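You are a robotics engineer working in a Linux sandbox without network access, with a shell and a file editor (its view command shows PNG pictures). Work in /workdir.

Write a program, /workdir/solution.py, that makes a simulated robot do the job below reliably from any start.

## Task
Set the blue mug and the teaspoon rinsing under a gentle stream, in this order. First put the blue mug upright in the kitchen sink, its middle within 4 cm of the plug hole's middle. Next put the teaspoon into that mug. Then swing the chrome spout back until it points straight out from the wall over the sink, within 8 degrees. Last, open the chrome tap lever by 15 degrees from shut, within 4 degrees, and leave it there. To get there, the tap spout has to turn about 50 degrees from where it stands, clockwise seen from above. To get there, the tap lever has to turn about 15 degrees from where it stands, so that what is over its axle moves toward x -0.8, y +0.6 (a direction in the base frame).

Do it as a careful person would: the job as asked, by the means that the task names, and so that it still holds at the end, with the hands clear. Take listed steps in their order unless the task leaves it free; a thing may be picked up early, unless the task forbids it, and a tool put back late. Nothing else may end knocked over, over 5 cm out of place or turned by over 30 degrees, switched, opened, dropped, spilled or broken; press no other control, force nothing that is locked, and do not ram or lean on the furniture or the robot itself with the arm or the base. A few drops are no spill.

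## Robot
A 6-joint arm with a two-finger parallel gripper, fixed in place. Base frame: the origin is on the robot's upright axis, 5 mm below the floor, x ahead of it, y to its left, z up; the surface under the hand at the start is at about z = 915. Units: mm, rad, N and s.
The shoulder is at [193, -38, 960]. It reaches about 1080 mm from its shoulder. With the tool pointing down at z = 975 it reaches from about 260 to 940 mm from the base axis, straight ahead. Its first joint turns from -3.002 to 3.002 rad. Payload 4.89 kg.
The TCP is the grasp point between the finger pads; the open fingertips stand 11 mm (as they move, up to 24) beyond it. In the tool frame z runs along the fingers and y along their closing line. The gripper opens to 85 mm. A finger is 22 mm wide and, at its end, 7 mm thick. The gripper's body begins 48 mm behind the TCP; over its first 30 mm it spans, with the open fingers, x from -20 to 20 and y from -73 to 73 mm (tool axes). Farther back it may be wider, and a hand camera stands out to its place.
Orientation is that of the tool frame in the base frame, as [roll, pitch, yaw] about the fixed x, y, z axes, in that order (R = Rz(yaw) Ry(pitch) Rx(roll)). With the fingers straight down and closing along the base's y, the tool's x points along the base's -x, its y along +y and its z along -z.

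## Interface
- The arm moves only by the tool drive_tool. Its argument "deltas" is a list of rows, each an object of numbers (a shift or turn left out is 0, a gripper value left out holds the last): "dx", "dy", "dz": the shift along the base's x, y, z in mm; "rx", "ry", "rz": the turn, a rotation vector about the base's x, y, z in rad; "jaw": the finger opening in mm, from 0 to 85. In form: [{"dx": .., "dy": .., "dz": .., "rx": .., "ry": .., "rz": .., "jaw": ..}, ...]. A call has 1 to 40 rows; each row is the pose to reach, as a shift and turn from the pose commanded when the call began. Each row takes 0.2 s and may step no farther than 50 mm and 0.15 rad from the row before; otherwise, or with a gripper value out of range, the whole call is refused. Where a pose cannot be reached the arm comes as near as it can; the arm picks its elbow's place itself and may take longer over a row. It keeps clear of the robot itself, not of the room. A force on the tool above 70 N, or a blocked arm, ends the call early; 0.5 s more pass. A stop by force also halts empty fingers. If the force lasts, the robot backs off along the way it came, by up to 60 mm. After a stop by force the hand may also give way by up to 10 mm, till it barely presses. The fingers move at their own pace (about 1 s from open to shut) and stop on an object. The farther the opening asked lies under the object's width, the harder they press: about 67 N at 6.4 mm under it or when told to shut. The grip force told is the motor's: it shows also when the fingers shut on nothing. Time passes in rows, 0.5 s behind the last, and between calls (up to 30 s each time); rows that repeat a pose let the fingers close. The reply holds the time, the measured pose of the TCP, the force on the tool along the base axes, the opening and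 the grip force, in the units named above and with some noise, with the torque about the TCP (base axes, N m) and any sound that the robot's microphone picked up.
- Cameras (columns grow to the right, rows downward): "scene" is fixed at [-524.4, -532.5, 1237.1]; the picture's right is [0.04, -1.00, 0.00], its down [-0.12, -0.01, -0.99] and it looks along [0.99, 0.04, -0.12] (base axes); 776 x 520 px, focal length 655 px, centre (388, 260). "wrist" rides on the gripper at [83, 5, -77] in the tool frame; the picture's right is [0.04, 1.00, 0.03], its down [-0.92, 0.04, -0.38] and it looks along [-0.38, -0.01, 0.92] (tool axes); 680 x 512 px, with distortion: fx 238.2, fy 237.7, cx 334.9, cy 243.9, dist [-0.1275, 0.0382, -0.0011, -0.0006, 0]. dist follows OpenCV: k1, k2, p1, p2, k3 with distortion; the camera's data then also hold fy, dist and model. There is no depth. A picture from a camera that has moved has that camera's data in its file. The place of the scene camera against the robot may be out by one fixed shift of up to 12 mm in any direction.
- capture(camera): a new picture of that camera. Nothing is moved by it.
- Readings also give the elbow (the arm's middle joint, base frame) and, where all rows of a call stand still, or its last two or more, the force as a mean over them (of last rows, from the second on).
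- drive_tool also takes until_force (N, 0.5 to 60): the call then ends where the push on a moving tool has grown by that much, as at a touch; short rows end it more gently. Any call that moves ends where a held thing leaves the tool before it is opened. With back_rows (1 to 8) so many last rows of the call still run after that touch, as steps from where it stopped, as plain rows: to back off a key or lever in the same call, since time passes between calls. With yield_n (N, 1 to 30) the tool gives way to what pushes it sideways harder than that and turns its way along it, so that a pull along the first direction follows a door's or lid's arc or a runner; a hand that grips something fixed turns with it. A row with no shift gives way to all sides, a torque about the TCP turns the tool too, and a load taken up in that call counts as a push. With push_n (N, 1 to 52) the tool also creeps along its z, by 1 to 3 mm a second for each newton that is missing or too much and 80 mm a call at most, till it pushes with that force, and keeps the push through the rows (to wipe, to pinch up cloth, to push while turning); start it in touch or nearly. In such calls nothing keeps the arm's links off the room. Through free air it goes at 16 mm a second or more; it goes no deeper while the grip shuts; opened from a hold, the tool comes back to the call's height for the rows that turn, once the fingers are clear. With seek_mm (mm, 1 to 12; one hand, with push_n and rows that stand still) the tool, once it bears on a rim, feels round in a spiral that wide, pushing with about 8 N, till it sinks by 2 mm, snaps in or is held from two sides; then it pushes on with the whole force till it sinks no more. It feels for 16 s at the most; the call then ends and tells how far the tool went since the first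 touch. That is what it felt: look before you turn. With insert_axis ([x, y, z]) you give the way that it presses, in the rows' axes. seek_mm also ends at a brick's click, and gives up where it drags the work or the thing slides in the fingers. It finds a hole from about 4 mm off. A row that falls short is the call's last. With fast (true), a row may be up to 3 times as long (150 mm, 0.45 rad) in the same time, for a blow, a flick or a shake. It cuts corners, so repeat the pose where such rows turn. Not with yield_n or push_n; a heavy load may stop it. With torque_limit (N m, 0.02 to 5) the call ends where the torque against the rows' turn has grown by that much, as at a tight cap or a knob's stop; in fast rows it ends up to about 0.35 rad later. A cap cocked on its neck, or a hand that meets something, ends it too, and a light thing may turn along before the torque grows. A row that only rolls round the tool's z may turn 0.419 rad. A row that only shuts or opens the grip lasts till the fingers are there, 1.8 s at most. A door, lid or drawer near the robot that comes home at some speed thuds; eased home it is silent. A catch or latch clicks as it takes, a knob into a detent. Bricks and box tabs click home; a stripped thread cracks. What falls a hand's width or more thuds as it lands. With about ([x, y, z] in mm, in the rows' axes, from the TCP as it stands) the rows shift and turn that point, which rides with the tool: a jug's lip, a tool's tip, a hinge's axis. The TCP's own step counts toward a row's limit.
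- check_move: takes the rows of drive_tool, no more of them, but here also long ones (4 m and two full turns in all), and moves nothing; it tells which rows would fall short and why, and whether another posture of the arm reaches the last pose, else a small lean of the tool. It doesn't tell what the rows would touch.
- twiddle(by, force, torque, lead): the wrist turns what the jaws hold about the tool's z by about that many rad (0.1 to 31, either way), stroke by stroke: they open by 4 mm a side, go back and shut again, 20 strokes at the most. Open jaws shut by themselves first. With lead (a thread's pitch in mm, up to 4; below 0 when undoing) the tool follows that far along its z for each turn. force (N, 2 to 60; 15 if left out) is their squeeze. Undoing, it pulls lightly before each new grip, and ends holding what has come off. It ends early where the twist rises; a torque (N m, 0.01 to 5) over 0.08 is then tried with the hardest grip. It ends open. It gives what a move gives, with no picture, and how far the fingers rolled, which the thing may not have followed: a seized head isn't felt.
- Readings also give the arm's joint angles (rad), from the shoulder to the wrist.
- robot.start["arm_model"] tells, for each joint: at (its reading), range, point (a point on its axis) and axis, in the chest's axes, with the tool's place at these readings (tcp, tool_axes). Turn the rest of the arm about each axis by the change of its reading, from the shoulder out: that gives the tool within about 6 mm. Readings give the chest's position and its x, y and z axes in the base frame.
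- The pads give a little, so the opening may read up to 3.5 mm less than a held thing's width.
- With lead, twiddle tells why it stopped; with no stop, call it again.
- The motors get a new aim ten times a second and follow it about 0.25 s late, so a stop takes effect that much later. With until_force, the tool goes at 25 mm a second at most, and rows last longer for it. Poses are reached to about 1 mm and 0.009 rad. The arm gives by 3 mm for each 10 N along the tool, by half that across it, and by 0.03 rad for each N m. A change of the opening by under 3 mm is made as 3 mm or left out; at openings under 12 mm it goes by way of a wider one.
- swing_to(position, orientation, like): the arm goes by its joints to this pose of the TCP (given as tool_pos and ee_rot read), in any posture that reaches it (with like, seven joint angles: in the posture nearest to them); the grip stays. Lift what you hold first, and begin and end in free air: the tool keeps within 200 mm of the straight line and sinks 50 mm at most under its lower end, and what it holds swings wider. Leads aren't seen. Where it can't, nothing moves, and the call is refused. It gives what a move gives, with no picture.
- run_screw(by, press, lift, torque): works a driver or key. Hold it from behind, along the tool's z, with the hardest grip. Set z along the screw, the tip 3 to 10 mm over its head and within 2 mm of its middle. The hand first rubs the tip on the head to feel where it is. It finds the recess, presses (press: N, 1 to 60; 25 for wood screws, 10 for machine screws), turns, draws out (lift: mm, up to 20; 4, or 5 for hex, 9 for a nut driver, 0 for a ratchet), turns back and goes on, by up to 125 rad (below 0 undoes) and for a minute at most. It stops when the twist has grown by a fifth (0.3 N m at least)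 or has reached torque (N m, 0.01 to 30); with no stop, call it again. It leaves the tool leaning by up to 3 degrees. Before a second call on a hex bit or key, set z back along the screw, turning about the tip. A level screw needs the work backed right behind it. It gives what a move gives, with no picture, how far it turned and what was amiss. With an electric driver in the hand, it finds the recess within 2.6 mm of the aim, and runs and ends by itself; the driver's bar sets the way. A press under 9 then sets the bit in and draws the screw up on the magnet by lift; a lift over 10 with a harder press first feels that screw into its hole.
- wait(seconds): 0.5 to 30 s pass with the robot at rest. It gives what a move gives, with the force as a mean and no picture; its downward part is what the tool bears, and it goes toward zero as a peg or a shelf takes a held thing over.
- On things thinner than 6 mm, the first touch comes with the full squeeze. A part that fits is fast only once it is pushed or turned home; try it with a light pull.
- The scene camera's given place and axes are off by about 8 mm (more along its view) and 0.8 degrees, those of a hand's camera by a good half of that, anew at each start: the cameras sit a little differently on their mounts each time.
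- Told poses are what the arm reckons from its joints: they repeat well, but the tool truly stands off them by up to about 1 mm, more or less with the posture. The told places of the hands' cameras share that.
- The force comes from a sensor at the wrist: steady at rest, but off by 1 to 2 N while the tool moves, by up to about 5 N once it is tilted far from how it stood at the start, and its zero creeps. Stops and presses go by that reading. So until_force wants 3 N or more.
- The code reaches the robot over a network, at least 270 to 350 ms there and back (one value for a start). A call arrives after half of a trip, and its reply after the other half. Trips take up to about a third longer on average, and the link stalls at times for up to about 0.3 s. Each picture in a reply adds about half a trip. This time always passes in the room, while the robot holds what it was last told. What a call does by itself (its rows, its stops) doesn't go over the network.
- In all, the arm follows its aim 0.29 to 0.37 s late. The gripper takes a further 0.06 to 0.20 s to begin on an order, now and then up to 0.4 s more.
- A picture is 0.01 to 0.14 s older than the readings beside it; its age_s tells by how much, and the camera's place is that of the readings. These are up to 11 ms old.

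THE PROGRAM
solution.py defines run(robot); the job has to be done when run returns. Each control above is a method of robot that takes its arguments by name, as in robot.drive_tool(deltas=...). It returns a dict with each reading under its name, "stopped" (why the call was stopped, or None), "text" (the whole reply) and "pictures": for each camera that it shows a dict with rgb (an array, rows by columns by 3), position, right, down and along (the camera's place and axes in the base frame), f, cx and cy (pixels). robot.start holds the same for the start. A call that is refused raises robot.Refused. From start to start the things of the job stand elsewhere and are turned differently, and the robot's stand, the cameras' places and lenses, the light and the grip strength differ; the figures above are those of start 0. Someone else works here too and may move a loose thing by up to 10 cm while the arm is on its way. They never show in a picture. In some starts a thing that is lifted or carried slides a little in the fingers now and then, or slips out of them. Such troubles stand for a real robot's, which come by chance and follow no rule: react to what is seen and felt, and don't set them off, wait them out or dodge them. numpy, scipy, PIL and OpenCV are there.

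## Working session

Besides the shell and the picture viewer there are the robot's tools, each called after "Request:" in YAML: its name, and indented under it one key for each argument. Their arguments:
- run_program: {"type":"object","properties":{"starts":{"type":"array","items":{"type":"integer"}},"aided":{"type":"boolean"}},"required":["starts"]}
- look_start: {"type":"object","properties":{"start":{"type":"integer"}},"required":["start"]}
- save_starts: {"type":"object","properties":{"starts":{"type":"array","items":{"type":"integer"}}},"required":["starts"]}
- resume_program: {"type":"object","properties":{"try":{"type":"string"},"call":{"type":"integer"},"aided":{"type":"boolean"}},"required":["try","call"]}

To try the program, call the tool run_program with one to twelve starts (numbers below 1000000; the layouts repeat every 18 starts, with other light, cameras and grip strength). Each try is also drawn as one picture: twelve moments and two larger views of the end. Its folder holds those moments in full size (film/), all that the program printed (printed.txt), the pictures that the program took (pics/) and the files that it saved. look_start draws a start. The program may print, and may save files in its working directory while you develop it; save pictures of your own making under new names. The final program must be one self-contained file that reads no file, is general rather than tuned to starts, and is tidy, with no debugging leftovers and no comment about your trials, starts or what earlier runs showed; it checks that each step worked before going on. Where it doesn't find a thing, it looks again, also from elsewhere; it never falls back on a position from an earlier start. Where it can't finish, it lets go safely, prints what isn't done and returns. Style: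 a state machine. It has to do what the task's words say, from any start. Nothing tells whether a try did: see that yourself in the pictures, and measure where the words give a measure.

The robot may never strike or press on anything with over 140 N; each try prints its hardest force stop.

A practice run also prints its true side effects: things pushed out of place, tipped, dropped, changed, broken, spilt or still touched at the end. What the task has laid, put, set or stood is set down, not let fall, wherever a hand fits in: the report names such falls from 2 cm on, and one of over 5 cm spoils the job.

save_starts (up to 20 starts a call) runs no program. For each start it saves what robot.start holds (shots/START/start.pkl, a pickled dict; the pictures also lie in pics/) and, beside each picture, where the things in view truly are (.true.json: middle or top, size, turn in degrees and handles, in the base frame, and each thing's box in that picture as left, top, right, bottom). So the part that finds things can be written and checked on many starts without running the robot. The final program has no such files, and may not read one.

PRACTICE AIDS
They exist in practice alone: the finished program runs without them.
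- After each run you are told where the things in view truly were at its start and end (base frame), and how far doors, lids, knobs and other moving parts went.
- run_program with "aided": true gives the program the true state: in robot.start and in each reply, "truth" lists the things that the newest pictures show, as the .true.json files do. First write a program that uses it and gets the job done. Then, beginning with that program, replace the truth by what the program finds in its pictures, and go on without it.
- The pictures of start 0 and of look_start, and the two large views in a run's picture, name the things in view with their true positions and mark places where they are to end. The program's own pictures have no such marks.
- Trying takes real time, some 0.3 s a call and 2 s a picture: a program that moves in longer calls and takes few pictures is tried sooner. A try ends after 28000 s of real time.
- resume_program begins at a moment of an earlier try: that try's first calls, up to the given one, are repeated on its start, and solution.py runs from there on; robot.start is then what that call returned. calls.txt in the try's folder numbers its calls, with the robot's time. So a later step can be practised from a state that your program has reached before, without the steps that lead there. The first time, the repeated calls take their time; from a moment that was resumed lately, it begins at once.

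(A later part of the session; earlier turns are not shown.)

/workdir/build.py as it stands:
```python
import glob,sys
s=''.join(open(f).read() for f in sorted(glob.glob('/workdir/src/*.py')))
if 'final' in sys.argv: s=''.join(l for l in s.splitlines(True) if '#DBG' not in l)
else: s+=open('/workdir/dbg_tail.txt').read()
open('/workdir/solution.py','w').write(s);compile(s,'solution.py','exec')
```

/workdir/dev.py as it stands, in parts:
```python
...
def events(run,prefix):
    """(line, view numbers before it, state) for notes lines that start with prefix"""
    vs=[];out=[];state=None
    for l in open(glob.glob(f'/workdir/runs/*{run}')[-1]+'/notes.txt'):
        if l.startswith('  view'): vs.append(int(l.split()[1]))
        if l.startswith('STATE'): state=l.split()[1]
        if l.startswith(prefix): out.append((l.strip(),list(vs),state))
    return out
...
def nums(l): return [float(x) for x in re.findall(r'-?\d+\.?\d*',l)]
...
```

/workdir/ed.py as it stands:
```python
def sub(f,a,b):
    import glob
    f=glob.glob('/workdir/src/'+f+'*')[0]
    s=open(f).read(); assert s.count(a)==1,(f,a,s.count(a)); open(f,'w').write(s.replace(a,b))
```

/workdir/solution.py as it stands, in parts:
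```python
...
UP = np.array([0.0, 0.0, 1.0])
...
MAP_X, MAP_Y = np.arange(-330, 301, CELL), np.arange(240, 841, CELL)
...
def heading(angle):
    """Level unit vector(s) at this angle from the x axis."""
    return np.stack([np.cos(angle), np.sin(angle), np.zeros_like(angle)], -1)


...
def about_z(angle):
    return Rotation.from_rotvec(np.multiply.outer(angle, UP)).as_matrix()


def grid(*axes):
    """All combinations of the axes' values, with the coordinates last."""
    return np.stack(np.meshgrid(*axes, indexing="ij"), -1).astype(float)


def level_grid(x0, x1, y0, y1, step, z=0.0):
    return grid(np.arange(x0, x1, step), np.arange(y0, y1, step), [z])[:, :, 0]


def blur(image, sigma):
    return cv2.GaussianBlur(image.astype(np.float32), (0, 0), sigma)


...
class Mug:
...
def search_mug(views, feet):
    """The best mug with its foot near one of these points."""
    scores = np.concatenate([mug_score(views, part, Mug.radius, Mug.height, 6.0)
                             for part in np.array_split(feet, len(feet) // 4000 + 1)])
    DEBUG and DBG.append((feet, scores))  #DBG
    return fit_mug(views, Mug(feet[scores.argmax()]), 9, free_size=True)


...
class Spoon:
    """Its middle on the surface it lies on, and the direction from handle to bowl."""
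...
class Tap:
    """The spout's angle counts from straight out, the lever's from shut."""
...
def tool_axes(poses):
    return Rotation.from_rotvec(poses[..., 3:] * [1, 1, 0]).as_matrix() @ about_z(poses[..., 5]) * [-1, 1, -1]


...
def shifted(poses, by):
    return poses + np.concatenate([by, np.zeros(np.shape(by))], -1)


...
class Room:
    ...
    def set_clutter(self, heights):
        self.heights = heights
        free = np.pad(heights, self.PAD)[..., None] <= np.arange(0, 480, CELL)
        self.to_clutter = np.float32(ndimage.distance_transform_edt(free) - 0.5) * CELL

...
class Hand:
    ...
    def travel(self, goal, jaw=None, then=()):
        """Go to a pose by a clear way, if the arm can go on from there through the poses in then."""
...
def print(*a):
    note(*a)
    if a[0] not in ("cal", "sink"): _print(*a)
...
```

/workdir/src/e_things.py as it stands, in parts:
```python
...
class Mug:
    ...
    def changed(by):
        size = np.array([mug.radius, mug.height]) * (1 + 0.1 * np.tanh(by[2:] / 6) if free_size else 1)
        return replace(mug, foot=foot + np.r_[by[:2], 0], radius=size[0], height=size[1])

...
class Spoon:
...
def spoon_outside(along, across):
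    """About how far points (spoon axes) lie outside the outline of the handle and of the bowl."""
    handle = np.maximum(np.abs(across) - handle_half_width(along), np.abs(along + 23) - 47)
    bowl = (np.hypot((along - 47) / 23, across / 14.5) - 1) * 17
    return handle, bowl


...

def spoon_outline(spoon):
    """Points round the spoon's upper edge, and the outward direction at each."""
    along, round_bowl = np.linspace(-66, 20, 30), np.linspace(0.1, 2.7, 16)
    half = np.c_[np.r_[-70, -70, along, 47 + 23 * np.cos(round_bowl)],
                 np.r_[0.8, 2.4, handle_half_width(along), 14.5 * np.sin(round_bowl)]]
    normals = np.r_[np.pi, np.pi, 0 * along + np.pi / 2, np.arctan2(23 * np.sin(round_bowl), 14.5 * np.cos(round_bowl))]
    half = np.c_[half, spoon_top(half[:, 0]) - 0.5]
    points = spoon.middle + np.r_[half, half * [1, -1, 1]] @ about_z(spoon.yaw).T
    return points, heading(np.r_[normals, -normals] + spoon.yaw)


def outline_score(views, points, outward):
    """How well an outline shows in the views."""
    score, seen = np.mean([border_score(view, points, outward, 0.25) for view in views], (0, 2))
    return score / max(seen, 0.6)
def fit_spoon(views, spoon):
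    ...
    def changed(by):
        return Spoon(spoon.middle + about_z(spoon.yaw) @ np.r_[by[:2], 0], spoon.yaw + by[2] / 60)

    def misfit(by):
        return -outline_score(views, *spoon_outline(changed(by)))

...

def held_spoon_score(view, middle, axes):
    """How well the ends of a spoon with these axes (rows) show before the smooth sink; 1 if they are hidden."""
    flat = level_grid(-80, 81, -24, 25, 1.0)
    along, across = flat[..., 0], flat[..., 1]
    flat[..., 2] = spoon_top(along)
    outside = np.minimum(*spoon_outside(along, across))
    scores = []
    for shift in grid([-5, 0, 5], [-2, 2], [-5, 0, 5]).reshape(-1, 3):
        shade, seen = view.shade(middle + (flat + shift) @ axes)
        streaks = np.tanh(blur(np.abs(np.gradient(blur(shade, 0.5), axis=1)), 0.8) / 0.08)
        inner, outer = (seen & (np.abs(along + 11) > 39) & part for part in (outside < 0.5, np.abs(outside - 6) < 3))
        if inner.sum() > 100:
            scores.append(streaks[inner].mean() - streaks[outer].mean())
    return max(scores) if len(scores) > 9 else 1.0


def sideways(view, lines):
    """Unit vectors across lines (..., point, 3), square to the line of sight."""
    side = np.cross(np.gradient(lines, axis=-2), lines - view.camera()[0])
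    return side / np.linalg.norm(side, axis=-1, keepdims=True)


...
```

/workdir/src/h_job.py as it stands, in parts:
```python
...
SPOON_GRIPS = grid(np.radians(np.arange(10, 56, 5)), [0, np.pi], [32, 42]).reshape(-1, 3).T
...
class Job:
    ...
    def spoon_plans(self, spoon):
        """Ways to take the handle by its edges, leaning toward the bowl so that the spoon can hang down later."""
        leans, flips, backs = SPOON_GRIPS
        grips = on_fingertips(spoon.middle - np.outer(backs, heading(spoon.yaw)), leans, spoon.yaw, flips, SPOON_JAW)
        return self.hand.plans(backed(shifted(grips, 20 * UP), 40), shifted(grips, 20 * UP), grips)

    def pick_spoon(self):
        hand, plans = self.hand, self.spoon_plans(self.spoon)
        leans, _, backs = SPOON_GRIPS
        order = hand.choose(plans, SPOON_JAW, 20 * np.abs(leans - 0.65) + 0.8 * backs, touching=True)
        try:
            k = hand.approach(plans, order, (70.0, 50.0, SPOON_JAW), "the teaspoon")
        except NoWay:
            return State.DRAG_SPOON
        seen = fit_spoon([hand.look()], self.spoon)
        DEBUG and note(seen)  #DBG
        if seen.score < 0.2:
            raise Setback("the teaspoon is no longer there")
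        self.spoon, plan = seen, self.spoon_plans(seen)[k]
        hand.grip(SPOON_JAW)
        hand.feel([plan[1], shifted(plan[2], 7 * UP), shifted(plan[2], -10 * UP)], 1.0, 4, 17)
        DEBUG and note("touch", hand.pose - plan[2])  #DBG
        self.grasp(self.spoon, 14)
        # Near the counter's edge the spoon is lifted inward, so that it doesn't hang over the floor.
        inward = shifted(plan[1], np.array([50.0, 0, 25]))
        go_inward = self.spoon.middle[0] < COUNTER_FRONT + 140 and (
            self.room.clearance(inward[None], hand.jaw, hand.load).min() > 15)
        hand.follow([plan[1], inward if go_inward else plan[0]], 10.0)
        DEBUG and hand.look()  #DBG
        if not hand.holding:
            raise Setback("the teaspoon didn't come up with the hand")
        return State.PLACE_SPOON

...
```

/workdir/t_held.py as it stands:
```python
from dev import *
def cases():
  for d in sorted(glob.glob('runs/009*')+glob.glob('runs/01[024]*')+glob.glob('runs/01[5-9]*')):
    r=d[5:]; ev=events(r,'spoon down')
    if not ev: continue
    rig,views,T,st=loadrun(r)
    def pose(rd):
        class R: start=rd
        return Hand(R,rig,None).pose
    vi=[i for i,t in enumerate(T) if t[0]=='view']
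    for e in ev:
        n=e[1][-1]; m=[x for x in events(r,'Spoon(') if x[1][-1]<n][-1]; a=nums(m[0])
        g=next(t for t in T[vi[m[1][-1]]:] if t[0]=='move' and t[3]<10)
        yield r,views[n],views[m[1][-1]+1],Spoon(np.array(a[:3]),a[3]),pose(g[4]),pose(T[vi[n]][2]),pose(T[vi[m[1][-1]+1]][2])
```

View /workdir/v/a.png

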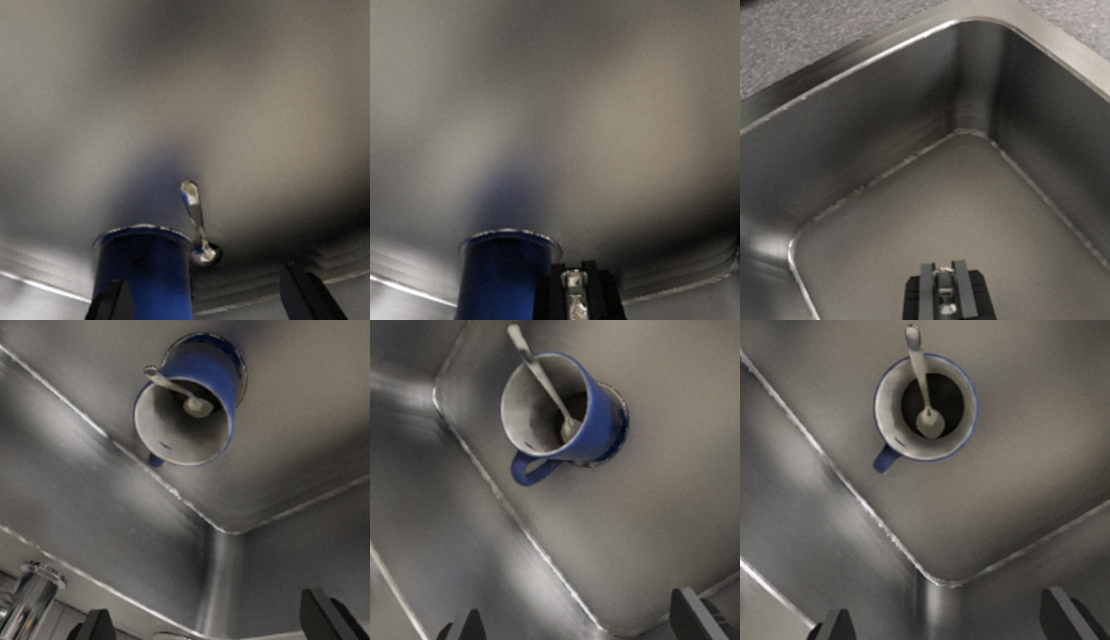

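```bash
cd /workdir && python3 - <<'E'
from ed import sub
import re
s=open('src/e_things.py').read()
a=s.index('def held_spoon_score');b=s.index('def sideways')
s=s[:a]+'''def held_bowl_score(view, middle, axes):
    """How well the bowl of a spoon with these axes (rows) shows before the smooth sink; 1 if it is hidden."""
    flat = level_grid(29, 81, -24, 25, 1.0, 10.0)
    outside = spoon_outside(flat[..., 0], flat[..., 1])[1]
    scores = []
    for shift in grid([-5, 0, 5], [-2, 2], [-5, 0, 5]).reshape(-1, 3):
        shade, seen = view.shade(middle + (flat + shift) @ axes)
        streaks = np.tanh(blur(np.abs(np.gradient(blur(shade, 0.5), axis=1)), 0.8) / 0.08)
        scores.append(streaks[outside < 0.5].mean() - streaks[np.abs(outside - 6) < 3].mean() if seen.all() else 1.0)
    return max(scores)


'''+s[b:]
open('src/e_things.py','w').write(s)
s=open('src/h_job.py').read().replace('held_spoon_score','held_bowl_score');open('src/h_job.py','w').write(s)
sub('h','leans, _, backs = SPOON_GRIPS','leans, flips, backs = SPOON_GRIPS')
sub('h','+ 0.8 * backs,','+ 0.8 * backs - flips,')
sub('e','''def spoon_outline(spoon):
    """Points round the spoon's upper edge, and the outward direction at each."""
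''','''def spoon_score(views, spoon):
    """How well the spoon's outline shows in the views."""
''')
sub('e','''    return points, heading(np.r_[normals, -normals] + spoon.yaw)


def outline_score(views, points, outward):
    """How well an outline shows in the views."""
    score, seen''','''    outward = heading(np.r_[normals, -normals] + spoon.yaw)
    score, seen''')
sub('e','-outline_score(views, *spoon_outline(changed(by)))','-spoon_score(views, changed(by))')
E
python3 - <<'E'
from t_held import *
for r,v,v0,s,at,now,now0 in cases():
    c=tool_axes(at)@tool_axes(now).T
    print(r[-3:],round(float(held_bowl_score(v,now[:3]+(s.middle-at[:3])@c,about_z(s.yaw).T@c)),2),end='; ')
E
python3 build.py final; awk 'length>120{print FILENAME": "FNR": "length}' solution.py; python3 -m pyflakes solution.py 2>&1 | head; cat src/c_sink.py; sed -n 100,160p src/b_view.py
```

```text
181 0.4; 182 1.0; 185 0.38; 186 1.0; 188 0.51; 189 0.36; 191 1.0; 193 1.0; 194 1.0; 195 1.0; 196 0.43; 197 1.0; 185 0.44; 180 0.44; 183 0.45; 184 0.5; 187 0.43; 190 0.51; 192 1.0; 196 0.48; 202 0.46; 206 0.44; 209 0.19; 209 0.43; solution.py: 792: 122
solution.py: 828: 122
solution.py: 1212: 121
solution.py: 1438: 121
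solution.py: 1446: 121
python3.13: No module named pyflakes


def sink_edges():
    """Points on the outlines of the sink and on the counter's edge, with the angles of their normals."""
    edges = [(COUNTER_FRONT, y, 0) for y in np.arange(-400, 700, 10.0)]
    edges += [(RIM_FRONT, y, 0) for y in np.arange(-250, 251, 10.0)]
    straight = MOUTH - MOUTH_CORNER
    for side in (-1, 1):
        edges += [(x, side * RIM_SIDE, np.pi / 2) for x in np.arange(-210, 260, 10.0)]
        edges += [(side * MOUTH[0], y, 0) for y in np.arange(-straight[1], straight[1], 6.0)]
        edges += [(x, side * MOUTH[1], np.pi / 2) for x in np.arange(-straight[0], straight[0], 6.0)]
    for angle in np.arange(0.06, 2 * np.pi, 0.12):
        out = heading(angle)[:2]
        edges.append((*(np.sign(out) * straight + MOUTH_CORNER * out), angle))
    edges = np.array(edges)
    return edges * [1, 1, 0], edges[:, 2]


def edge_field(view, plane, sigma, weak):
    """Edge strength (0 to 1) as a vector at twice the gradient's angle."""
    shade, seen = view.shade(plane)
    gx, gy = np.gradient(blur(shade, sigma))
    weight = ndimage.minimum_filter(seen, int(6 * sigma) | 1) / (gx * gx + gy * gy + weak * weak)
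    return np.dstack([(gx * gx - gy * gy) * weight, 2 * gx * gy * weight]).astype(np.float32)


def ring_field(view, plane, step):
    """How much each point of the plane looks like the middle of the plug hole's dark ring."""
    half = int(38 / step)
    radius = np.hypot(*np.mgrid[-half:half + 1, -half:half + 1]) * step
    ring = blur((radius < 21) | (radius > 29), 2.0 / step)
    ring = (ring - ring.mean()) / (ring.std() * ring.size)
    shade, seen = view.shade(plane)
    shade = shade - shade.mean()
    spread = cv2.blur(shade * shade, ring.shape) - cv2.blur(shade, ring.shape) ** 2
    return cv2.filter2D(shade, -1, ring) / np.sqrt(spread + 0.01) * ndimage.minimum_filter(seen, len(ring))


def search_sink(views):
    """The best fitting sink frame anywhere around the robot, and its score."""
    step, half = 5.0, 165
    plane = level_grid(-1100, 1300, -1300, 1300, step)
    edges = np.mean([edge_field(view, plane, 1.0, 0.02) for view in views], 0)
    rings = np.float32(np.max([ring_field(view, plane + FLOOR * UP, step) for view in views], 0))
    rings = ndimage.maximum_filter(rings, 3)
    points, normals = sink_edges()
    base = views[0].rig.frame.local(np.zeros(3))
    best = (-1.0, None)
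    for yaw in np.radians(np.arange(-90, 90, 1.5)):
        rows, cols = np.round(points @ about_z(yaw).T / step).astype(int).T[:2] + half
        template = np.zeros((2 * half + 1, 2 * half + 1, 2), np.float32)
        template[rows, cols] = heading(2 * (normals + yaw))[:, :2] / len(points)
        score = sum(cv2.filter2D(edges[..., k], -1, template[..., k], borderType=cv2.BORDER_CONSTANT) for k in (0, 1))
        score += 0.2 * np.roll(rings, -np.round(about_z(yaw) @ DRAIN / step).astype(int)[:2], (0, 1))
        score[(base - plane) @ heading(yaw) > COUNTER_FRONT - 100] = -1
        spot = np.unravel_index(score.argmax(), score.shape)
        if score[spot] > best[0]:
            best = (score[spot], views[0].rig.frame.moved(plane[spot], yaw))
    return best


def refine_sink(rig, views):
    """Turn the sink frame onto the edges and shift it onto the plug hole. False if they aren't there."""
    step = 2.0
    plane = level_grid(-380, 330, -470, 770, step)
    edges = np.mean([edge_field(view, plane + UP, 1.0, 0.03) for view in views], 0)
    points, normals = sink_edges()

    def misfit(move):
        cells = ((points @ about_z(move[2] / 300).T - plane[0, 0])[:, :2] + move[:2]).T / step
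        found = [ndimage.map_coordinates(edges[..., k], cells, order=1) for k in (0, 1)]
        return -np.mean(found[0] * np.cos(2 * normals) + found[1] * np.sin(2 * normals))

    move = optimize.brute(misfit, [slice(-24, 25, 4)] * 2 + [slice(-16, 17, 2)])
    rig.frame = rig.frame.moved(np.r_[move[:2], 0], move[2] / 300)
    floor = level_grid(-55, 56, -55, 56, 1.0) + DRAIN
    rings = np.sort([ring_field(view, floor, 1.0)[40:-40, 40:-40] for view in views], 0)[-4:].mean(0)
    weight = np.maximum(rings - 0.85 * rings.max(), 1e-9)
    shift = np.r_[np.array(ndimage.center_of_mass(weight)) - 15, 0]
    DEBUG and print("sink", np.round(move, 1), round(misfit(move), 2), shift.round(1), rings.max().round(2))  #DBG
    rig.frame = rig.frame.moved(shift)
    return rings.max() > 0.4
    details, wholes = [], []
    for view in views:
        shade, seen = view.shade(plane)
        near = np.linalg.norm(plane - view.camera()[0], axis=-1) < 560
        details.append(np.tanh((blur(shade, 0.7) - blur(shade, 3.0)) / 0.06))
        wholes.append(ndimage.minimum_filter(seen, 2 * half + 9) & near)
    cameras = [view.camera() for view in views]
    pairs, rays = [], []
    for i, j in spots:
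        lookers = [k for k, whole in enumerate(wholes) if whole[i, j]]
        for a, b in itertools.combinations(lookers, 2):
            fit = cv2.matchTemplate(details[b][i - span:i + span + 1, j - span:j + span + 1],
                                    details[a][i - half:i + half + 1, j - half:j + half + 1], cv2.TM_CCOEFF_NORMED)
            _, best, _, (v, u) = cv2.minMaxLoc(fit)
            if best < 0.5 or not (0 < u < 2 * reach and 0 < v < 2 * reach):
                continue
            before, after = fit[[u - 1, u], [v, v - 1]], fit[[u + 1, u], [v, v + 1]]
            sharpness = 2 * best - before - after
            if sharpness.min() > 0.08:
                shift = (np.array([u, v]) - reach + (after - before) / (2 * sharpness)) * step
                pairs.append((a, b))
                rays.append([cameras[a][1] @ (plane[i, j] - cameras[a][0]),
                             cameras[b][1] @ (plane[i, j] + np.r_[shift, 0] - cameras[b][0])])
    return np.array(pairs), np.array(rays)


def calibrate(rig, views):
    """Fit the camera's mount and the counter's height so that the views agree on the speckle."""
    for reach in (14, 4):
        pairs, rays = match_speckle(views, reach)
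        if len(pairs) < 60:
            return False

        def misses(unknown):
            places, axes = map(np.array, zip(*[view.camera(unknown[:6]) for view in views]))
            way = np.einsum("nki,nkij->nkj", rays, axes[pairs])
            hits = places[pairs] + way * (unknown[6] - places[pairs][..., 2:]) / way[..., 2:]
            return np.r_[(hits[:, 0, :2] - hits[:, 1, :2]).ravel(), unknown[:3] / 10, unknown[3:6] / 0.02]

        unknown = np.r_[rig.mount_error, 0.0]
        for scale in (3.0, 0.6):
            fit = optimize.least_squares(misses, unknown, loss="cauchy", f_scale=scale, x_scale="jac")
            unknown = fit.x
        rig.mount_error, rig.frame = unknown[:6], rig.frame.moved(unknown[6] * UP)
        DEBUG and print("cal", len(pairs), np.round(unknown * [1, 1, 1, 57, 57, 57, 1], 2), np.median(np.abs(fit.fun)).round(2))  #DBG
    return np.median(np.abs(fit.fun)) < 0.8


def balance_white(rig, views):
    """Take the grey counter as the camera's neutral colour."""
    counter = [rgb[seen] for rgb, seen in (view.colour(level_grid(-300, 0, 280, 700, 10)) for view in views)]
    grey = np.median(np.concatenate(counter), 0)
    rig.grey = grey / grey.mean()
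```

```bash
cd /workdir && cat > stats.py <<'E'
from dev import *
import sys
D=collections.defaultdict(list)
for d in sorted(sum([glob.glob('runs/'+g+'*') for g in sys.argv[1:]],[])):
    r=d[5:]
    s=[nums(e[0])[0] for e in events(r,'search')]; D['s1'].append(s[-2]); D['s2'].append(s[-1]); D['-n'].append(1-len(s))
    D['ring'].append(nums(events(r,'sink')[0][0])[-1]); c=nums(events(r,'cal')[1][0]); D['pairs'].append(c[0]); D['-res'].append(-c[-1])
    for p in ('Spoon(','Mug(','Tap(','lifted'):
        for l,_,st in events(r,p): D[p+st].append(float(re.findall(r'score=(-?[\d.]+)',l)[0]))
    D['bottom']+=[nums(e[0])[0] for e in events(r,'bottom')]
for k,v in D.items(): print(k,len(v),np.sort(v)[:8 if k!='bottom' else 99])
E
python3 stats.py 009 010 012 014; for n in 792 828 1212 1438 1446; do sed -n ${n}p solution.py; done
```

```text
s1 28 [0.38 0.58 0.59 0.59 0.62 0.63 0.63 0.63]
s2 28 [0.47 0.59 0.59 0.6  0.6  0.61 0.61 0.63]
-n 28 [-1 -1 -1 -1 -1 -1 -1 -1]
ring 28 [0.85 0.86 0.86 0.86 0.87 0.87 0.87 0.88]
pairs 28 [2391. 2890. 2891. 2922. 2961. 3004. 3040. 3059.]
-res 28 [-0.32 -0.27 -0.24 -0.23 -0.23 -0.22 -0.22 -0.22]
Spoon(PICK_SPOON 51 [0.12 0.13 0.15 0.18 0.19 0.2  0.25 0.25]
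Mug(FIND_MUG 33 [0.   0.59 0.59 0.62 0.64 0.65 0.66 0.66]
Mug(PICK_MUG 48 [0.01 0.02 0.03 0.08 0.23 0.24 0.24 0.24]
Mug(CHECK_MUG 49 [0.   0.   0.   0.01 0.25 0.26 0.31 0.4 ]
Mug(CHECK_SPOON 39 [0.35 0.36 0.37 0.38 0.38 0.42 0.42 0.43]
Tap(FIND_SINK 28 [0.43 0.44 0.44 0.44 0.45 0.45 0.45 0.46]
Tap(CHECK_SPOUT 46 [0.38 0.39 0.43 0.43 0.44 0.44 0.44 0.44]
Tap(CHECK_LEVER 54 [0.24 0.25 0.36 0.37 0.38 0.38 0.38 0.4 ]
liftedPICK_MUG 33 [0.37 0.56 0.58 0.58 0.58 0.59 0.6  0.61]
bottom 39 [0.12 0.17 0.23 0.24 0.25 0.26 0.26 0.27 0.28 0.28 0.3  0.31 0.31 0.32 0.32 0.36 0.95 1.08 1.16 1.2  1.21 1.22 1.22 1.24 1.29 1.3  1.35 1.38 1.39 1.43 1.46
 1.48 1.5  1.54 1.54 1.61 1.63 1.65 1.89]
        centres = [knuckle + k * self.link for k in (60, 20, -22)] + [knuckle - k * self.left for k in (40, 80, 120, 156)]
            lines += [tap.riser_line(), (tap.foot + grid([-10, 10], np.arange(-60, 11, 10), [20, 40, 60])).reshape(-1, 3)]
        mug = search_mug(views, cells[ndimage.maximum_filter(self.room.heights, 11) >= min(50, self.room.heights.max())])
        views = [self.hand.look_at([170, -40, 250], 330, 1.15, toward + aside, np.pi / 2) for toward in (-0.6, 0.0, 0.6)]
        arcs = [np.array([swung(grip, centre, share * turn * axis) for grip in grips]) for share in np.linspace(0, 1, 7)]
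```

```bash
cd /workdir && python3 - <<'E'
from ed import sub
sub('f','''        centres = [knuckle + k * self.link for k in (60, 20, -22)] + [knuckle - k * self.left for k in (40, 80, 120, 156)]
''','''        centres = [knuckle + k * self.link for k in (60, 20, -22)]
        centres += [knuckle - k * self.left for k in (40, 80, 120, 156)]
''')
sub('f','''        lines = []
''','''        lines, body = [], grid([-10, 10], np.arange(-60, 11, 10), [20, 40, 60]).reshape(-1, 3)
''')
sub('f','(tap.foot + grid([-10, 10], np.arange(-60, 11, 10), [20, 40, 60])).reshape(-1, 3)]','tap.foot + body]')
sub('h','''        cells = grid(MAP_X, MAP_Y, [0])[:, :, 0]
        mug = search_mug(views, cells[ndimage.maximum_filter(self.room.heights, 11) >= min(50, self.room.heights.max())])
''','''        cells, heights = grid(MAP_X, MAP_Y, [0])[:, :, 0], self.room.heights
        mug = search_mug(views, cells[ndimage.maximum_filter(heights, 11) >= min(50, heights.max())])
''')
sub('h','self.room.set_clutter(self.room.heights * ~(near & (self.room.heights < mug.height + 22)))','self.room.set_clutter(heights * ~(near & (heights < mug.height + 22)))')
sub('h','np.pi / 2) for toward in (-0.6, 0.0, 0.6)]','np.pi / 2)\n                 for toward in (-0.6, 0.0, 0.6)]')
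sub('h','for grip in grips]) for share in np.linspace(0, 1, 7)]','for grip in grips])\n                for share in np.linspace(0, 1, 7)]')
sub('h','if seen.score < 0.2:','if seen.score < 0.15:')
sub('h','if guess.score > 0.29:','if guess.score > 0.29 and best > 0.54:')
sub('h','''                any(hand.travel(shifted(self.picked_at, height * UP)) for height in (120, 45))
''','''                if not hand.travel(shifted(self.picked_at, 120 * UP)):
                    hand.travel(shifted(self.picked_at, 45 * UP))
''')
E
python3 build.py final; awk 'length>120' solution.py; grep -n "DEBUG\|DBG\|note(\|pickle\|open(\|practice\|truth" solution.py; wc -l solution.py; cp solution.py v/final1.py
```

```text
1504 solution.py
```

Request:
run_program:
  starts: [3604,3610,3612,3600,3617,3608]

```text
start 3604: the program ran to its end; ended at 441 s after 350 calls; force stops 0; side effects: none; picture: runs/018_start3604/film.png
truly, at the start (base frame, mm): mug middle [585.0, 184.0, 967.0], turned -96.0 degrees; sink bowl inside top [588.0, -286.0, 749.0], turned -96.0 degrees; teaspoon middle [722.0, 84.0, 926.0], turned 7.0 degrees; tap spout middle [766.0, -366.0, 1191.0], turned to 50.0 degrees (shut 0.0, open 60.0); tap lever middle [815.0, -371.0, 991.0], turned to 0.0 degrees (shut 0.0, open 40.0); noodle cup middle [443.0, 83.0, 967.0], turned -56.0 degrees
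truly, at the end (base frame, mm): mug middle [616.0, -306.0, 797.0], turned -95.0 degrees; sink bowl inside top [588.0, -286.0, 749.0], turned -96.0 degrees; teaspoon middle [610.0, -292.0, 814.0], turned 16.0 degrees; tap spout middle [745.0, -303.0, 1191.0], turned to -0.5 degrees (shut 0.0, open 60.0); tap lever middle [810.0, -371.0, 990.0], turned to 15.7 degrees (shut 0.0, open 40.0); noodle cup middle [443.0, 83.0, 967.0], turned -56.0 degrees
truly, parts that move: tap spout turns from 0 (shut) to 60 (open) degrees: 50 at the start, -0.5 to 50 on the way, -0.5 at the end; tap lever turns from 0 (shut) to 40 (open) degrees: 0 at the start, 0 to 15.7 on the way, 15.7 at the end; kettle lid turns from 0 (shut) to 82 (open) degrees: -0 at the start, -0 to -0 on the way, -0 at the end; kettle switch turns from 0 (shut) to 14 (open) degrees: 0 at the start, 0 to 0 on the way, 0 at the end; toaster browning dial turns from 0 (shut) to 250 (open) degrees: 100 at the start, 100 to 100 on the way, 100 at the end; toaster lever slides from 0 (shut) to 76 (open) mm: -0 at the start, -0 to -0 on the way, -0 at the end; toaster cancel button slides from 0 (shut) to 2 (open) mm: -0 at the start, -0 to -0 on the way, -0 at the end
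pick_mug: the mug is no longer there
Done.

start 3610: the program ran to its end; ended at 366 s after 231 calls; force stops 0; side effects: none; picture: runs/018_start3610/film.png
truly, at the start (base frame, mm): mug middle [641.0, 332.0, 963.0], turned -3.0 degrees; sink bowl inside top [720.0, -199.0, 745.0], turned -85.0 degrees; teaspoon middle [689.0, 135.0, 923.0], turned -69.0 degrees; tap spout middle [910.0, -241.0, 1188.0], turned to 50.0 degrees (shut 0.0, open 60.0); tap lever middle [960.0, -237.0, 987.0], turned to 0.0 degrees (shut 0.0, open 40.0)
truly, at the end (base frame, mm): mug middle [768.0, -198.0, 793.0], turned -6.0 degrees; sink bowl inside top [720.0, -199.0, 745.0], turned -85.0 degrees; teaspoon middle [754.0, -188.0, 810.0], turned -111.0 degrees; tap spout middle [877.0, -184.0, 1188.0], turned to -0.0 degrees (shut 0.0, open 60.0); tap lever middle [955.0, -237.0, 987.0], turned to 16.1 degrees (shut 0.0, open 40.0); toilet roll middle [501.0, 150.0, 964.0], turned -110.0 degrees
truly, parts that move: tap spout turns from 0 (shut) to 60 (open) degrees: 50 at the start, -0.1 to 50.5 on the way, -0 at the end; tap lever turns from 0 (shut) to 40 (open) degrees: 0 at the start, 0 to 16.1 on the way, 16.1 at the end; kettle lid turns from 0 (shut) to 82 (open) degrees: -0 at the start, -0 to -0 on the way, -0 at the end; kettle switch turns from 0 (shut) to 14 (open) degrees: 0 at the start, 0 to 0 on the way, 0 at the end; toaster cancel button slides from 0 (shut) to 2 (open) mm: -0 at the start, -0 to -0 on the way, -0 at the end; toaster lever slides from 0 (shut) to 76 (open) mm: -0 at the start, -0 to -0 on the way, -0 at the end; toaster browning dial turns from 0 (shut) to 250 (open) degrees: 100 at the start, 100 to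 100 on the way, 100 at the end
Done.

start 3612: the program ran to its end; ended at 336 s after 222 calls; force stops 0; side effects: none; picture: runs/018_start3612/film.png
truly, at the start (base frame, mm): mug middle [658.0, 256.0, 962.0], turned 10.0 degrees; sink bowl inside top [679.0, -223.0, 745.0], turned -92.0 degrees; teaspoon middle [447.0, 201.0, 922.0], turned -177.0 degrees; tap spout middle [862.0, -290.0, 1187.0], turned to 50.0 degrees (shut 0.0, open 60.0); tap lever middle [912.0, -291.0, 987.0], turned to 0.0 degrees (shut 0.0, open 40.0)
truly, at the end (base frame, mm): mug middle [728.0, -220.0, 792.0], turned 10.0 degrees; sink bowl inside top [679.0, -223.0, 745.0], turned -92.0 degrees; teaspoon middle [719.0, -222.0, 809.0], turned -165.0 degrees; tap spout middle [862.0, -290.0, 1187.0], turned to 50.0 degrees (shut 0.0, open 60.0); tap lever middle [912.0, -291.0, 987.0], turned to 0.0 degrees (shut 0.0, open 40.0); energy drink can middle [748.0, 123.0, 976.0], turned 158.0 degrees
truly, parts that move: tap spout turns from 0 (shut) to 60 (open) degrees: 50 at the start, 50 to 50 on the way, 50 at the end; tap lever turns from 0 (shut) to 40 (open) degrees: 0 at the start, 0 to 0 on the way, 0 at the end; kettle switch turns from 0 (shut) to 14 (open) degrees: -0 at the start, -0 to -0 on the way, -0 at the end; kettle lid turns from 0 (shut) to 82 (open) degrees: -0 at the start, -0 to -0 on the way, -0 at the end; toaster browning dial turns from 0 (shut) to 250 (open) degrees: 100 at the start, 100 to 100 on the way, 100 at the end; toaster lever slides from 0 (shut) to 76 (open) mm: -0 at the start, -0 to -0 on the way, -0 at the end; toaster cancel button slides from 0 (shut) to 2 (open) mm: -0 at the start, -0 to -0 on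 the way, -0 at the end; third spray bottle trigger turns from 0 (shut) to 20 (open) degrees: -0 at the start, -0 to -0 on the way, -0 at the end
swing_spout: there is no clear way to the spout
swing_spout: there is no clear way to the spout
swing_spout: there is no clear way to the spout
swing_spout: there is no clear way to the spout
swing_spout: there is no clear way to the spout
swing_spout: there is no clear way to the spout
swing_spout: there is no clear way to the spout
swing_spout: there is no clear way to the spout
Not done: the spout straight out; the lever open.

start 3600: the program ran to its end; ended at 484 s after 368 calls; force stops 0; side effects: none; picture: runs/018_start3600/film.png
truly, at the start (base frame, mm): mug middle [688.0, -16.0, 962.0], turned 26.0 degrees; sink bowl inside top [336.0, -547.0, 745.0], turned -131.0 degrees; teaspoon middle [472.0, -181.0, 922.0], turned 24.0 degrees; tap spout middle [438.0, -713.0, 1187.0], turned to 50.0 degrees (shut 0.0, open 60.0); tap lever middle [476.0, -745.0, 987.0], turned to 0.0 degrees (shut 0.0, open 40.0); noodle cup middle [500.0, -18.0, 963.0], turned 30.0 degrees; mug middle [545.0, 99.0, 962.0], turned -81.0 degrees
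truly, at the end (base frame, mm): mug middle [376.0, -576.0, 792.0], turned -28.0 degrees; sink bowl inside top [336.0, -547.0, 745.0], turned -131.0 degrees; teaspoon middle [353.0, -572.0, 809.0], turned 26.0 degrees; tap spout middle [455.0, -650.0, 1187.0], turned to 0.3 degrees (shut 0.0, open 60.0); tap lever middle [472.0, -742.0, 986.0], turned to 14.8 degrees (shut 0.0, open 40.0)
truly, parts that move: tap spout turns from 0 (shut) to 60 (open) degrees: 50 at the start, 0.3 to 50 on the way, 0.3 at the end; tap lever turns from 0 (shut) to 40 (open) degrees: 0 at the start, 0 to 14.8 on the way, 14.8 at the end; kettle lid turns from 0 (shut) to 82 (open) degrees: -0 at the start, -0 to -0 on the way, -0 at the end; kettle switch turns from 0 (shut) to 14 (open) degrees: 0 at the start, 0 to 0 on the way, 0 at the end; toaster browning dial turns from 0 (shut) to 250 (open) degrees: 100 at the start, 100 to 100 on the way, 100 at the end; toaster lever slides from 0 (shut) to 76 (open) mm: -0 at the start, -0 to -0 on the way, -0 at the end; toaster cancel button slides from 0 (shut) to 2 (open) mm: -0 at the start, -0 to -0 on the way, -0 at the end
pick_spoon: stopped in row 7: the held thing left the tool; the commanded pose is now the measured one
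Done.

start 3617: the program ran to its end; ended at 368 s after 255 calls; force stops 0; side effects: none; picture: runs/018_start3617/film.png
truly, at the start (base frame, mm): mug middle [644.0, 86.0, 949.0], turned 117.0 degrees; sink bowl inside top [656.0, -299.0, 732.0], turned -93.0 degrees; teaspoon middle [492.0, 105.0, 909.0], turned 67.0 degrees; tap spout middle [837.0, -369.0, 1174.0], turned to 50.0 degrees (shut 0.0, open 60.0); tap lever middle [887.0, -372.0, 974.0], turned to 0.0 degrees (shut 0.0, open 40.0)
truly, at the end (base frame, mm): mug middle [678.0, -285.0, 779.0], turned 118.0 degrees; sink bowl inside top [656.0, -299.0, 732.0], turned -93.0 degrees; teaspoon middle [683.0, -308.0, 796.0], turned 72.0 degrees; tap spout middle [813.0, -307.0, 1174.0], turned to -0.5 degrees (shut 0.0, open 60.0); tap lever middle [882.0, -372.0, 973.0], turned to 15.1 degrees (shut 0.0, open 40.0)
truly, parts that move: tap spout turns from 0 (shut) to 60 (open) degrees: 50 at the start, -0.5 to 50 on the way, -0.5 at the end; tap lever turns from 0 (shut) to 40 (open) degrees: 0 at the start, 0 to 15.1 on the way, 15.1 at the end; kettle lid turns from 0 (shut) to 82 (open) degrees: -0 at the start, -0 to -0 on the way, -0 at the end; kettle switch turns from 0 (shut) to 14 (open) degrees: 0 at the start, 0 to 0 on the way, 0 at the end; toaster lever slides from 0 (shut) to 76 (open) mm: -0 at the start, -0 to -0 on the way, -0 at the end; toaster browning dial turns from 0 (shut) to 250 (open) degrees: 100 at the start, 100 to 100 on the way, 100 at the end; toaster cancel button slides from 0 (shut) to 2 (open) mm: -0 at the start, -0 to -0 on the way, -0 at the end
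Done.

start 3608: the program ran to its end; ended at 418 s after 276 calls; force stops 0; side effects: none; picture: runs/018_start3608/film.png
truly, at the start (base frame, mm): mug middle [702.0, -135.0, 954.0], turned -40.0 degrees; sink bowl inside top [381.0, -581.0, 736.0], turned -128.0 degrees; teaspoon middle [477.0, -143.0, 913.0], turned -125.0 degrees; tap spout middle [489.0, -743.0, 1179.0], turned to 50.0 degrees (shut 0.0, open 60.0); tap lever middle [528.0, -774.0, 978.0], turned to 0.0 degrees (shut 0.0, open 40.0)
truly, at the end (base frame, mm): mug middle [419.0, -613.0, 784.0], turned -45.0 degrees; sink bowl inside top [381.0, -581.0, 736.0], turned -128.0 degrees; teaspoon middle [425.0, -593.0, 807.0], turned -159.0 degrees; tap spout middle [505.0, -678.0, 1179.0], turned to -0.4 degrees (shut 0.0, open 60.0); tap lever middle [524.0, -770.0, 977.0], turned to 15.8 degrees (shut 0.0, open 40.0)
truly, parts that move: tap spout turns from 0 (shut) to 60 (open) degrees: 50 at the start, -0.4 to 50.2 on the way, -0.4 at the end; tap lever turns from 0 (shut) to 40 (open) degrees: 0 at the start, 0 to 15.8 on the way, 15.8 at the end; kettle lid turns from 0 (shut) to 82 (open) degrees: -0 at the start, -0 to -0 on the way, -0 at the end; kettle switch turns from 0 (shut) to 14 (open) degrees: 0 at the start, 0 to 0 on the way, 0 at the end; toaster browning dial turns from 0 (shut) to 250 (open) degrees: 100 at the start, 100 to 100 on the way, 100 at the end; toaster lever slides from 0 (shut) to 76 (open) mm: -0 at the start, -0 to -0 on the way, -0 at the end; toaster cancel button slides from 0 (shut) to 2 (open) mm: -0 at the start, -0 to -0 on the way, -0 at the end
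pick_spoon: stopped in row 8: the held thing left the tool; the commanded pose is now the measured one
Done.
```

```bash
cd /workdir && ls && wc -l src/*.py && cat src/f_plan.py
```

```text
build.py
common.py
dbg_hooks.txt
dbg_plain.txt
dbg_tail.txt
dev.py
ed.py
f.sh
mkres.py
mont.py
pics
runs
sh.sh
shots
solution.py
src
start0
stats.py
survey_prog.py
t_a.py
t_held.py
t_lev.py
t_lev2.py
t_sink.py
t_st.py
t_th.py
v
   83 src/a_head.py
  152 src/b_view.py
   82 src/c_sink.py
   84 src/d_stereo.py
  311 src/e_things.py
  192 src/f_plan.py
  151 src/g_hand.py
  476 src/h_job.py
 1531 total


# A pose is (x, y, z, tilt x, tilt y, spin) in the sink frame: the tool points down, is spun about
# the upright (at 0 its camera is away from the wall) and is then tilted by a level rotation vector.

def make_pose(point, spin=0.0, lean=0.0, toward=0.0):
    """Pose(s) with the fingers leaning from straight down toward a heading."""
    spin, lean, toward, *point = np.broadcast_arrays(spin, lean, toward, *np.moveaxis(np.asarray(point, float), -1, 0))
    return np.stack([*point, lean * np.sin(toward), -lean * np.cos(toward), spin], -1)


def tool_axes(poses):
    return Rotation.from_rotvec(poses[..., 3:] * [1, 1, 0]).as_matrix() @ about_z(poses[..., 5]) * [-1, 1, -1]


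def pose_from(point, axes):
    pose = make_pose(point, 0.0, np.arccos(np.clip(-axes[2, 2], -1, 1)), np.arctan2(axes[1, 2], axes[0, 2]))
    spun = tool_axes(pose).T @ axes
    pose[5] = np.arctan2(spun[0, 1], spun[0, 0])
    return pose


def shifted(poses, by):
    return poses + np.concatenate([by, np.zeros(np.shape(by))], -1)


def backed(poses, distance):
    return shifted(poses, -distance * tool_axes(poses)[..., 2])


def swung(pose, centre, turn):
    """The pose after a rigid turn (a rotation vector) about a point."""
    rotation = Rotation.from_rotvec(turn).as_matrix()
    after = pose_from(centre + rotation @ (pose[:3] - centre), rotation @ tool_axes(pose))
    after[5] = pose[5] + wrap(after[5] - pose[5])
    return after


def on_fingertips(points, lean, toward, flip, jaw):
    """Leaning poses with the fingertips' lowest edge at these points; flip is 0 or half a turn of spin."""
    poses = make_pose(points, toward + flip, lean, toward)
    axes = tool_axes(poses)
    return shifted(poses, -11 * np.cos(flip)[:, None] * axes[..., 0] - fingertip(jaw) * axes[..., 2])


def steps_through(corners, stride=40.0):
    """Poses along straight legs, at most a stride (mm) and a matching turn apart, without the first."""
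    poses = []
    for start, end in zip(corners, corners[1:]):
        way = end - start
        count = int(max(np.linalg.norm(way[:3]), 330 * (np.hypot(way[3], way[4]) + abs(way[5]))) / stride) + 1
        poses += [start + way * k / count for k in range(1, count + 1)]
    return np.array(poses)


class Posture:
    """The arm's links at an array of poses, elbow up."""
    UPPER, FORE, OFFSET, WRIST, HAND = 425.0, 392.0, 134.0, 100.0, 242.0

    def __init__(self, frame, poses):
        axes = tool_axes(poses)
        shoulder = frame.local(SHOULDER)
        self.wrist = poses[:, :3] - self.HAND * axes[..., 2]
        dx, dy, _ = (self.wrist - shoulder).T
        bearing = np.arctan2(dy, dx) - np.arcsin(np.minimum(self.OFFSET / np.hypot(dx, dy), 1))
        ahead, self.left = heading(bearing), heading(bearing + np.pi / 2)
        link = np.cross(axes[..., 2], self.left)
        bend = np.linalg.norm(link, axis=1)
        self.link = link / (bend[:, None] + 1e-9)
        self.forearm_end = self.wrist - self.WRIST * self.link - self.OFFSET * self.left
        out, up = ((self.forearm_end - shoulder) * ahead).sum(1), self.forearm_end[:, 2] - shoulder[2]
        span = np.hypot(out, up)
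        rise = np.arctan2(up, out) + np.arccos(np.clip(
            (span ** 2 + self.UPPER ** 2 - self.FORE ** 2) / (2 * span * self.UPPER), -1, 1))
        self.elbow = shoulder + self.UPPER * (np.cos(rise)[:, None] * ahead + np.outer(np.sin(rise), UP))
        roll = np.arctan2((axes[..., 1] * self.link).sum(1), -(axes[..., 0] * self.link).sum(1))
        self.roll = bearing - poses[:, 5] + wrap(roll - bearing + poses[:, 5])
        self.reached = (span < 800) & (span > 200) & (out > 60) & (bend > 0.3) & (np.abs(self.roll) < 2.98)

    def balls(self):
        """Centres (pose, ball, 3) and radii of balls that fill the wrist and the forearm."""
        knuckle = self.wrist - self.WRIST * self.link
        centres = [knuckle + k * self.link for k in (60, 20, -22)]
        centres += [knuckle - k * self.left for k in (40, 80, 120, 156)]
        centres += [self.forearm_end + k * (self.elbow - self.forearm_end) for k in np.linspace(0.1, 1, 9)]
        return np.stack(centres, 1), np.array([47.0] * 4 + [55, 67, 67, 55] + [47] * 6 + [55, 65])


def unwound(frame, poses):
    """The same poses with the spin that the last joint's range allows."""
    roll = Posture(frame, np.atleast_2d(poses)).roll.reshape(np.shape(poses)[:-1])
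    return poses + np.multiply.outer(roll - wrap(roll), np.eye(6)[5])


def beyond_box(points, low, high):
    """Signed distance from a box."""
    gaps = np.maximum(np.array(low) - points, points - np.array(high))
    return np.linalg.norm(np.maximum(gaps, 0), axis=-1) + np.minimum(gaps.max(-1), 0)


class Room:
    """Distances from the robot to the furniture, the tap and the things on the counter."""
    PAD = 20

    def __init__(self, rig):
        self.rig = rig
        self.mug = None
        self.set_clutter(ON_COUNTER * TALLEST)
        self.set_tap([Tap(spout=angle) for angle in np.radians(np.arange(0, 61, 10))])

    def set_clutter(self, heights):
        self.heights = heights
        free = np.pad(heights, self.PAD)[..., None] <= np.arange(0, 480, CELL)
        self.to_clutter = np.float32(ndimage.distance_transform_edt(free) - 0.5) * CELL

    def set_tap(self, taps, without=None):
        """The tap in all these positions, with its stream; the part that is to be gripped is left out."""
        lines, body = [], grid([-10, 10], np.arange(-60, 11, 10), [20, 40, 60]).reshape(-1, 3)
        for tap in taps:
            lines += [tap.riser_line(), tap.foot + body]
            lines += [tap.spout_line()] * (without != "spout") + [tap.lever_line()] * (without != "lever")
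            if tap.lever > np.radians(3):
                lines.append(tap.spout_grip() - np.outer(np.arange(40, 400, 10), UP))
        self.tap_points = spatial.cKDTree(np.concatenate(lines))

    def to_counter(self, points):
        corner = np.abs(points[..., :2]) - (BOWL + 5 - MOUTH_CORNER)
        in_bowl = MOUTH_CORNER - np.linalg.norm(np.maximum(corner, 0), axis=-1) - np.minimum(corner.max(-1), 0)
        beside, above = np.maximum(in_bowl, COUNTER_FRONT - points[..., 0]), points[..., 2] - 3
        outside = np.hypot(np.maximum(beside, 0), np.maximum(above, 0)) + np.minimum(np.maximum(beside, above), 0)
        return np.minimum(outside, points[..., 2] - FLOOR)

    def to_mug(self, points):
        if self.mug is None:
            return np.inf
        balls = self.mug.balls()
        return spatial.cKDTree(balls[:, :3]).query(points, distance_upper_bound=150)[0] - balls[0, 3]

    def to_rest(self, points):
        cells = (points - [MAP_X[0], MAP_Y[0], 0]) / CELL + [self.PAD, self.PAD, 0]
        gaps = [ndimage.map_coordinates(self.to_clutter, np.moveaxis(cells, -1, 0), order=1, mode="nearest"),
                self.tap_points.query(points, distance_upper_bound=150)[0] - 13]
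        return np.min(gaps + [beyond_box(points, *box) for box in KEEP_OUT], 0)

    def clearance(self, poses, jaw, load=None, touching=False):
        """Free distance of each ball of the robot and its load at each pose; -999 if out of reach.

        With touching, the fingers may be on the counter, on the sink's floor or at the mug."""
        camera = self.rig.eye - 12 * self.rig.eye_axes[2] + self.rig.mount_error[:3] @ self.rig.eye_axes
        balls = np.vstack([gripper_balls(jaw), HAND_BALLS, np.r_[camera, 24]] + ([] if load is None else [load]))
        posture = Posture(self.rig.frame, poses)
        arm_centres, arm_radii = posture.balls()
        centres = np.concatenate([poses[:, None, :3] + balls[:, :3] @ tool_axes(poses).swapaxes(1, 2), arm_centres], 1)
        to_work = np.minimum(self.to_counter(centres), self.to_mug(centres))
        if touching:
            to_work[:, np.flatnonzero(balls[:, 2] > -35)] += 100
        gaps = np.minimum(to_work, self.to_rest(centres)) - np.r_[balls[:, 3], arm_radii]
        return np.where(posture.reached[:, None], gaps, -999.0)

    def routes(self, start, goal, jaw, load):
        """Clear ways from one pose to another as lists of corner poses, the best first."""
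        ends = self.clearance(np.array([start, goal]), jaw, load)
        wanted = np.minimum(ends.min(0), 30.0)

        def judged(corners, least):
            poses = steps_through(corners, 22.0)
            gaps = self.clearance(poses, jaw, load)
            if (gaps < np.minimum(wanted - 2, np.minimum(0.7 * wanted, least))).any():
                return np.inf
            return 22.0 * len(poses) + 25 * np.maximum(wanted - gaps, 0).max() + poses[:, 2].max()

        def raised(pose, z, x):
            return np.r_[min(pose[0], x), pose[1], max(pose[2], z), pose[3:]]

        def detour(*spans):
            back = random.uniform(0, 250) * random.integers(2)
            return [start, *(start + (goal - start) * random.uniform(*span)
                             + random.normal([-back, 0, 50, 0, 0, 0], [70, 60, 90, 0.25, 0.25, 0.25])
                             for span in spans), goal]

        random = np.random.default_rng(0)
        plain = [[start, goal]] + [[start, raised(start, z, x), raised(goal, z, x), goal]
                                   for z in (70, 130, 180, 230, 280, 345) for x in (np.inf, -40, -150)]
        plain += [[start, np.r_[a[:3], b[3:]], goal] for a, b in ((start, goal), (goal, start))]
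        plain += [[start, np.r_[a[:2], b[2], a[3:]], goal] for a, b in ((start, goal), (goal, start))]
        if (self.clearance(steps_through(plain[0], 15.0), jaw, load) > wanted - 3).all():
            yield plain.pop(0)
        for batch in range(5):
            options = plain if batch == 0 else []
            options += [detour((0, 1)) for _ in range(40)] + [detour((0, 0.4), (0.6, 1)) for _ in range(40 * batch)]
            costs = [judged(corners, 15.0 - 2 * batch) for corners in options]
            yield from (options[k] for k in np.argsort(costs)[:8] if np.isfinite(costs[k]))
```

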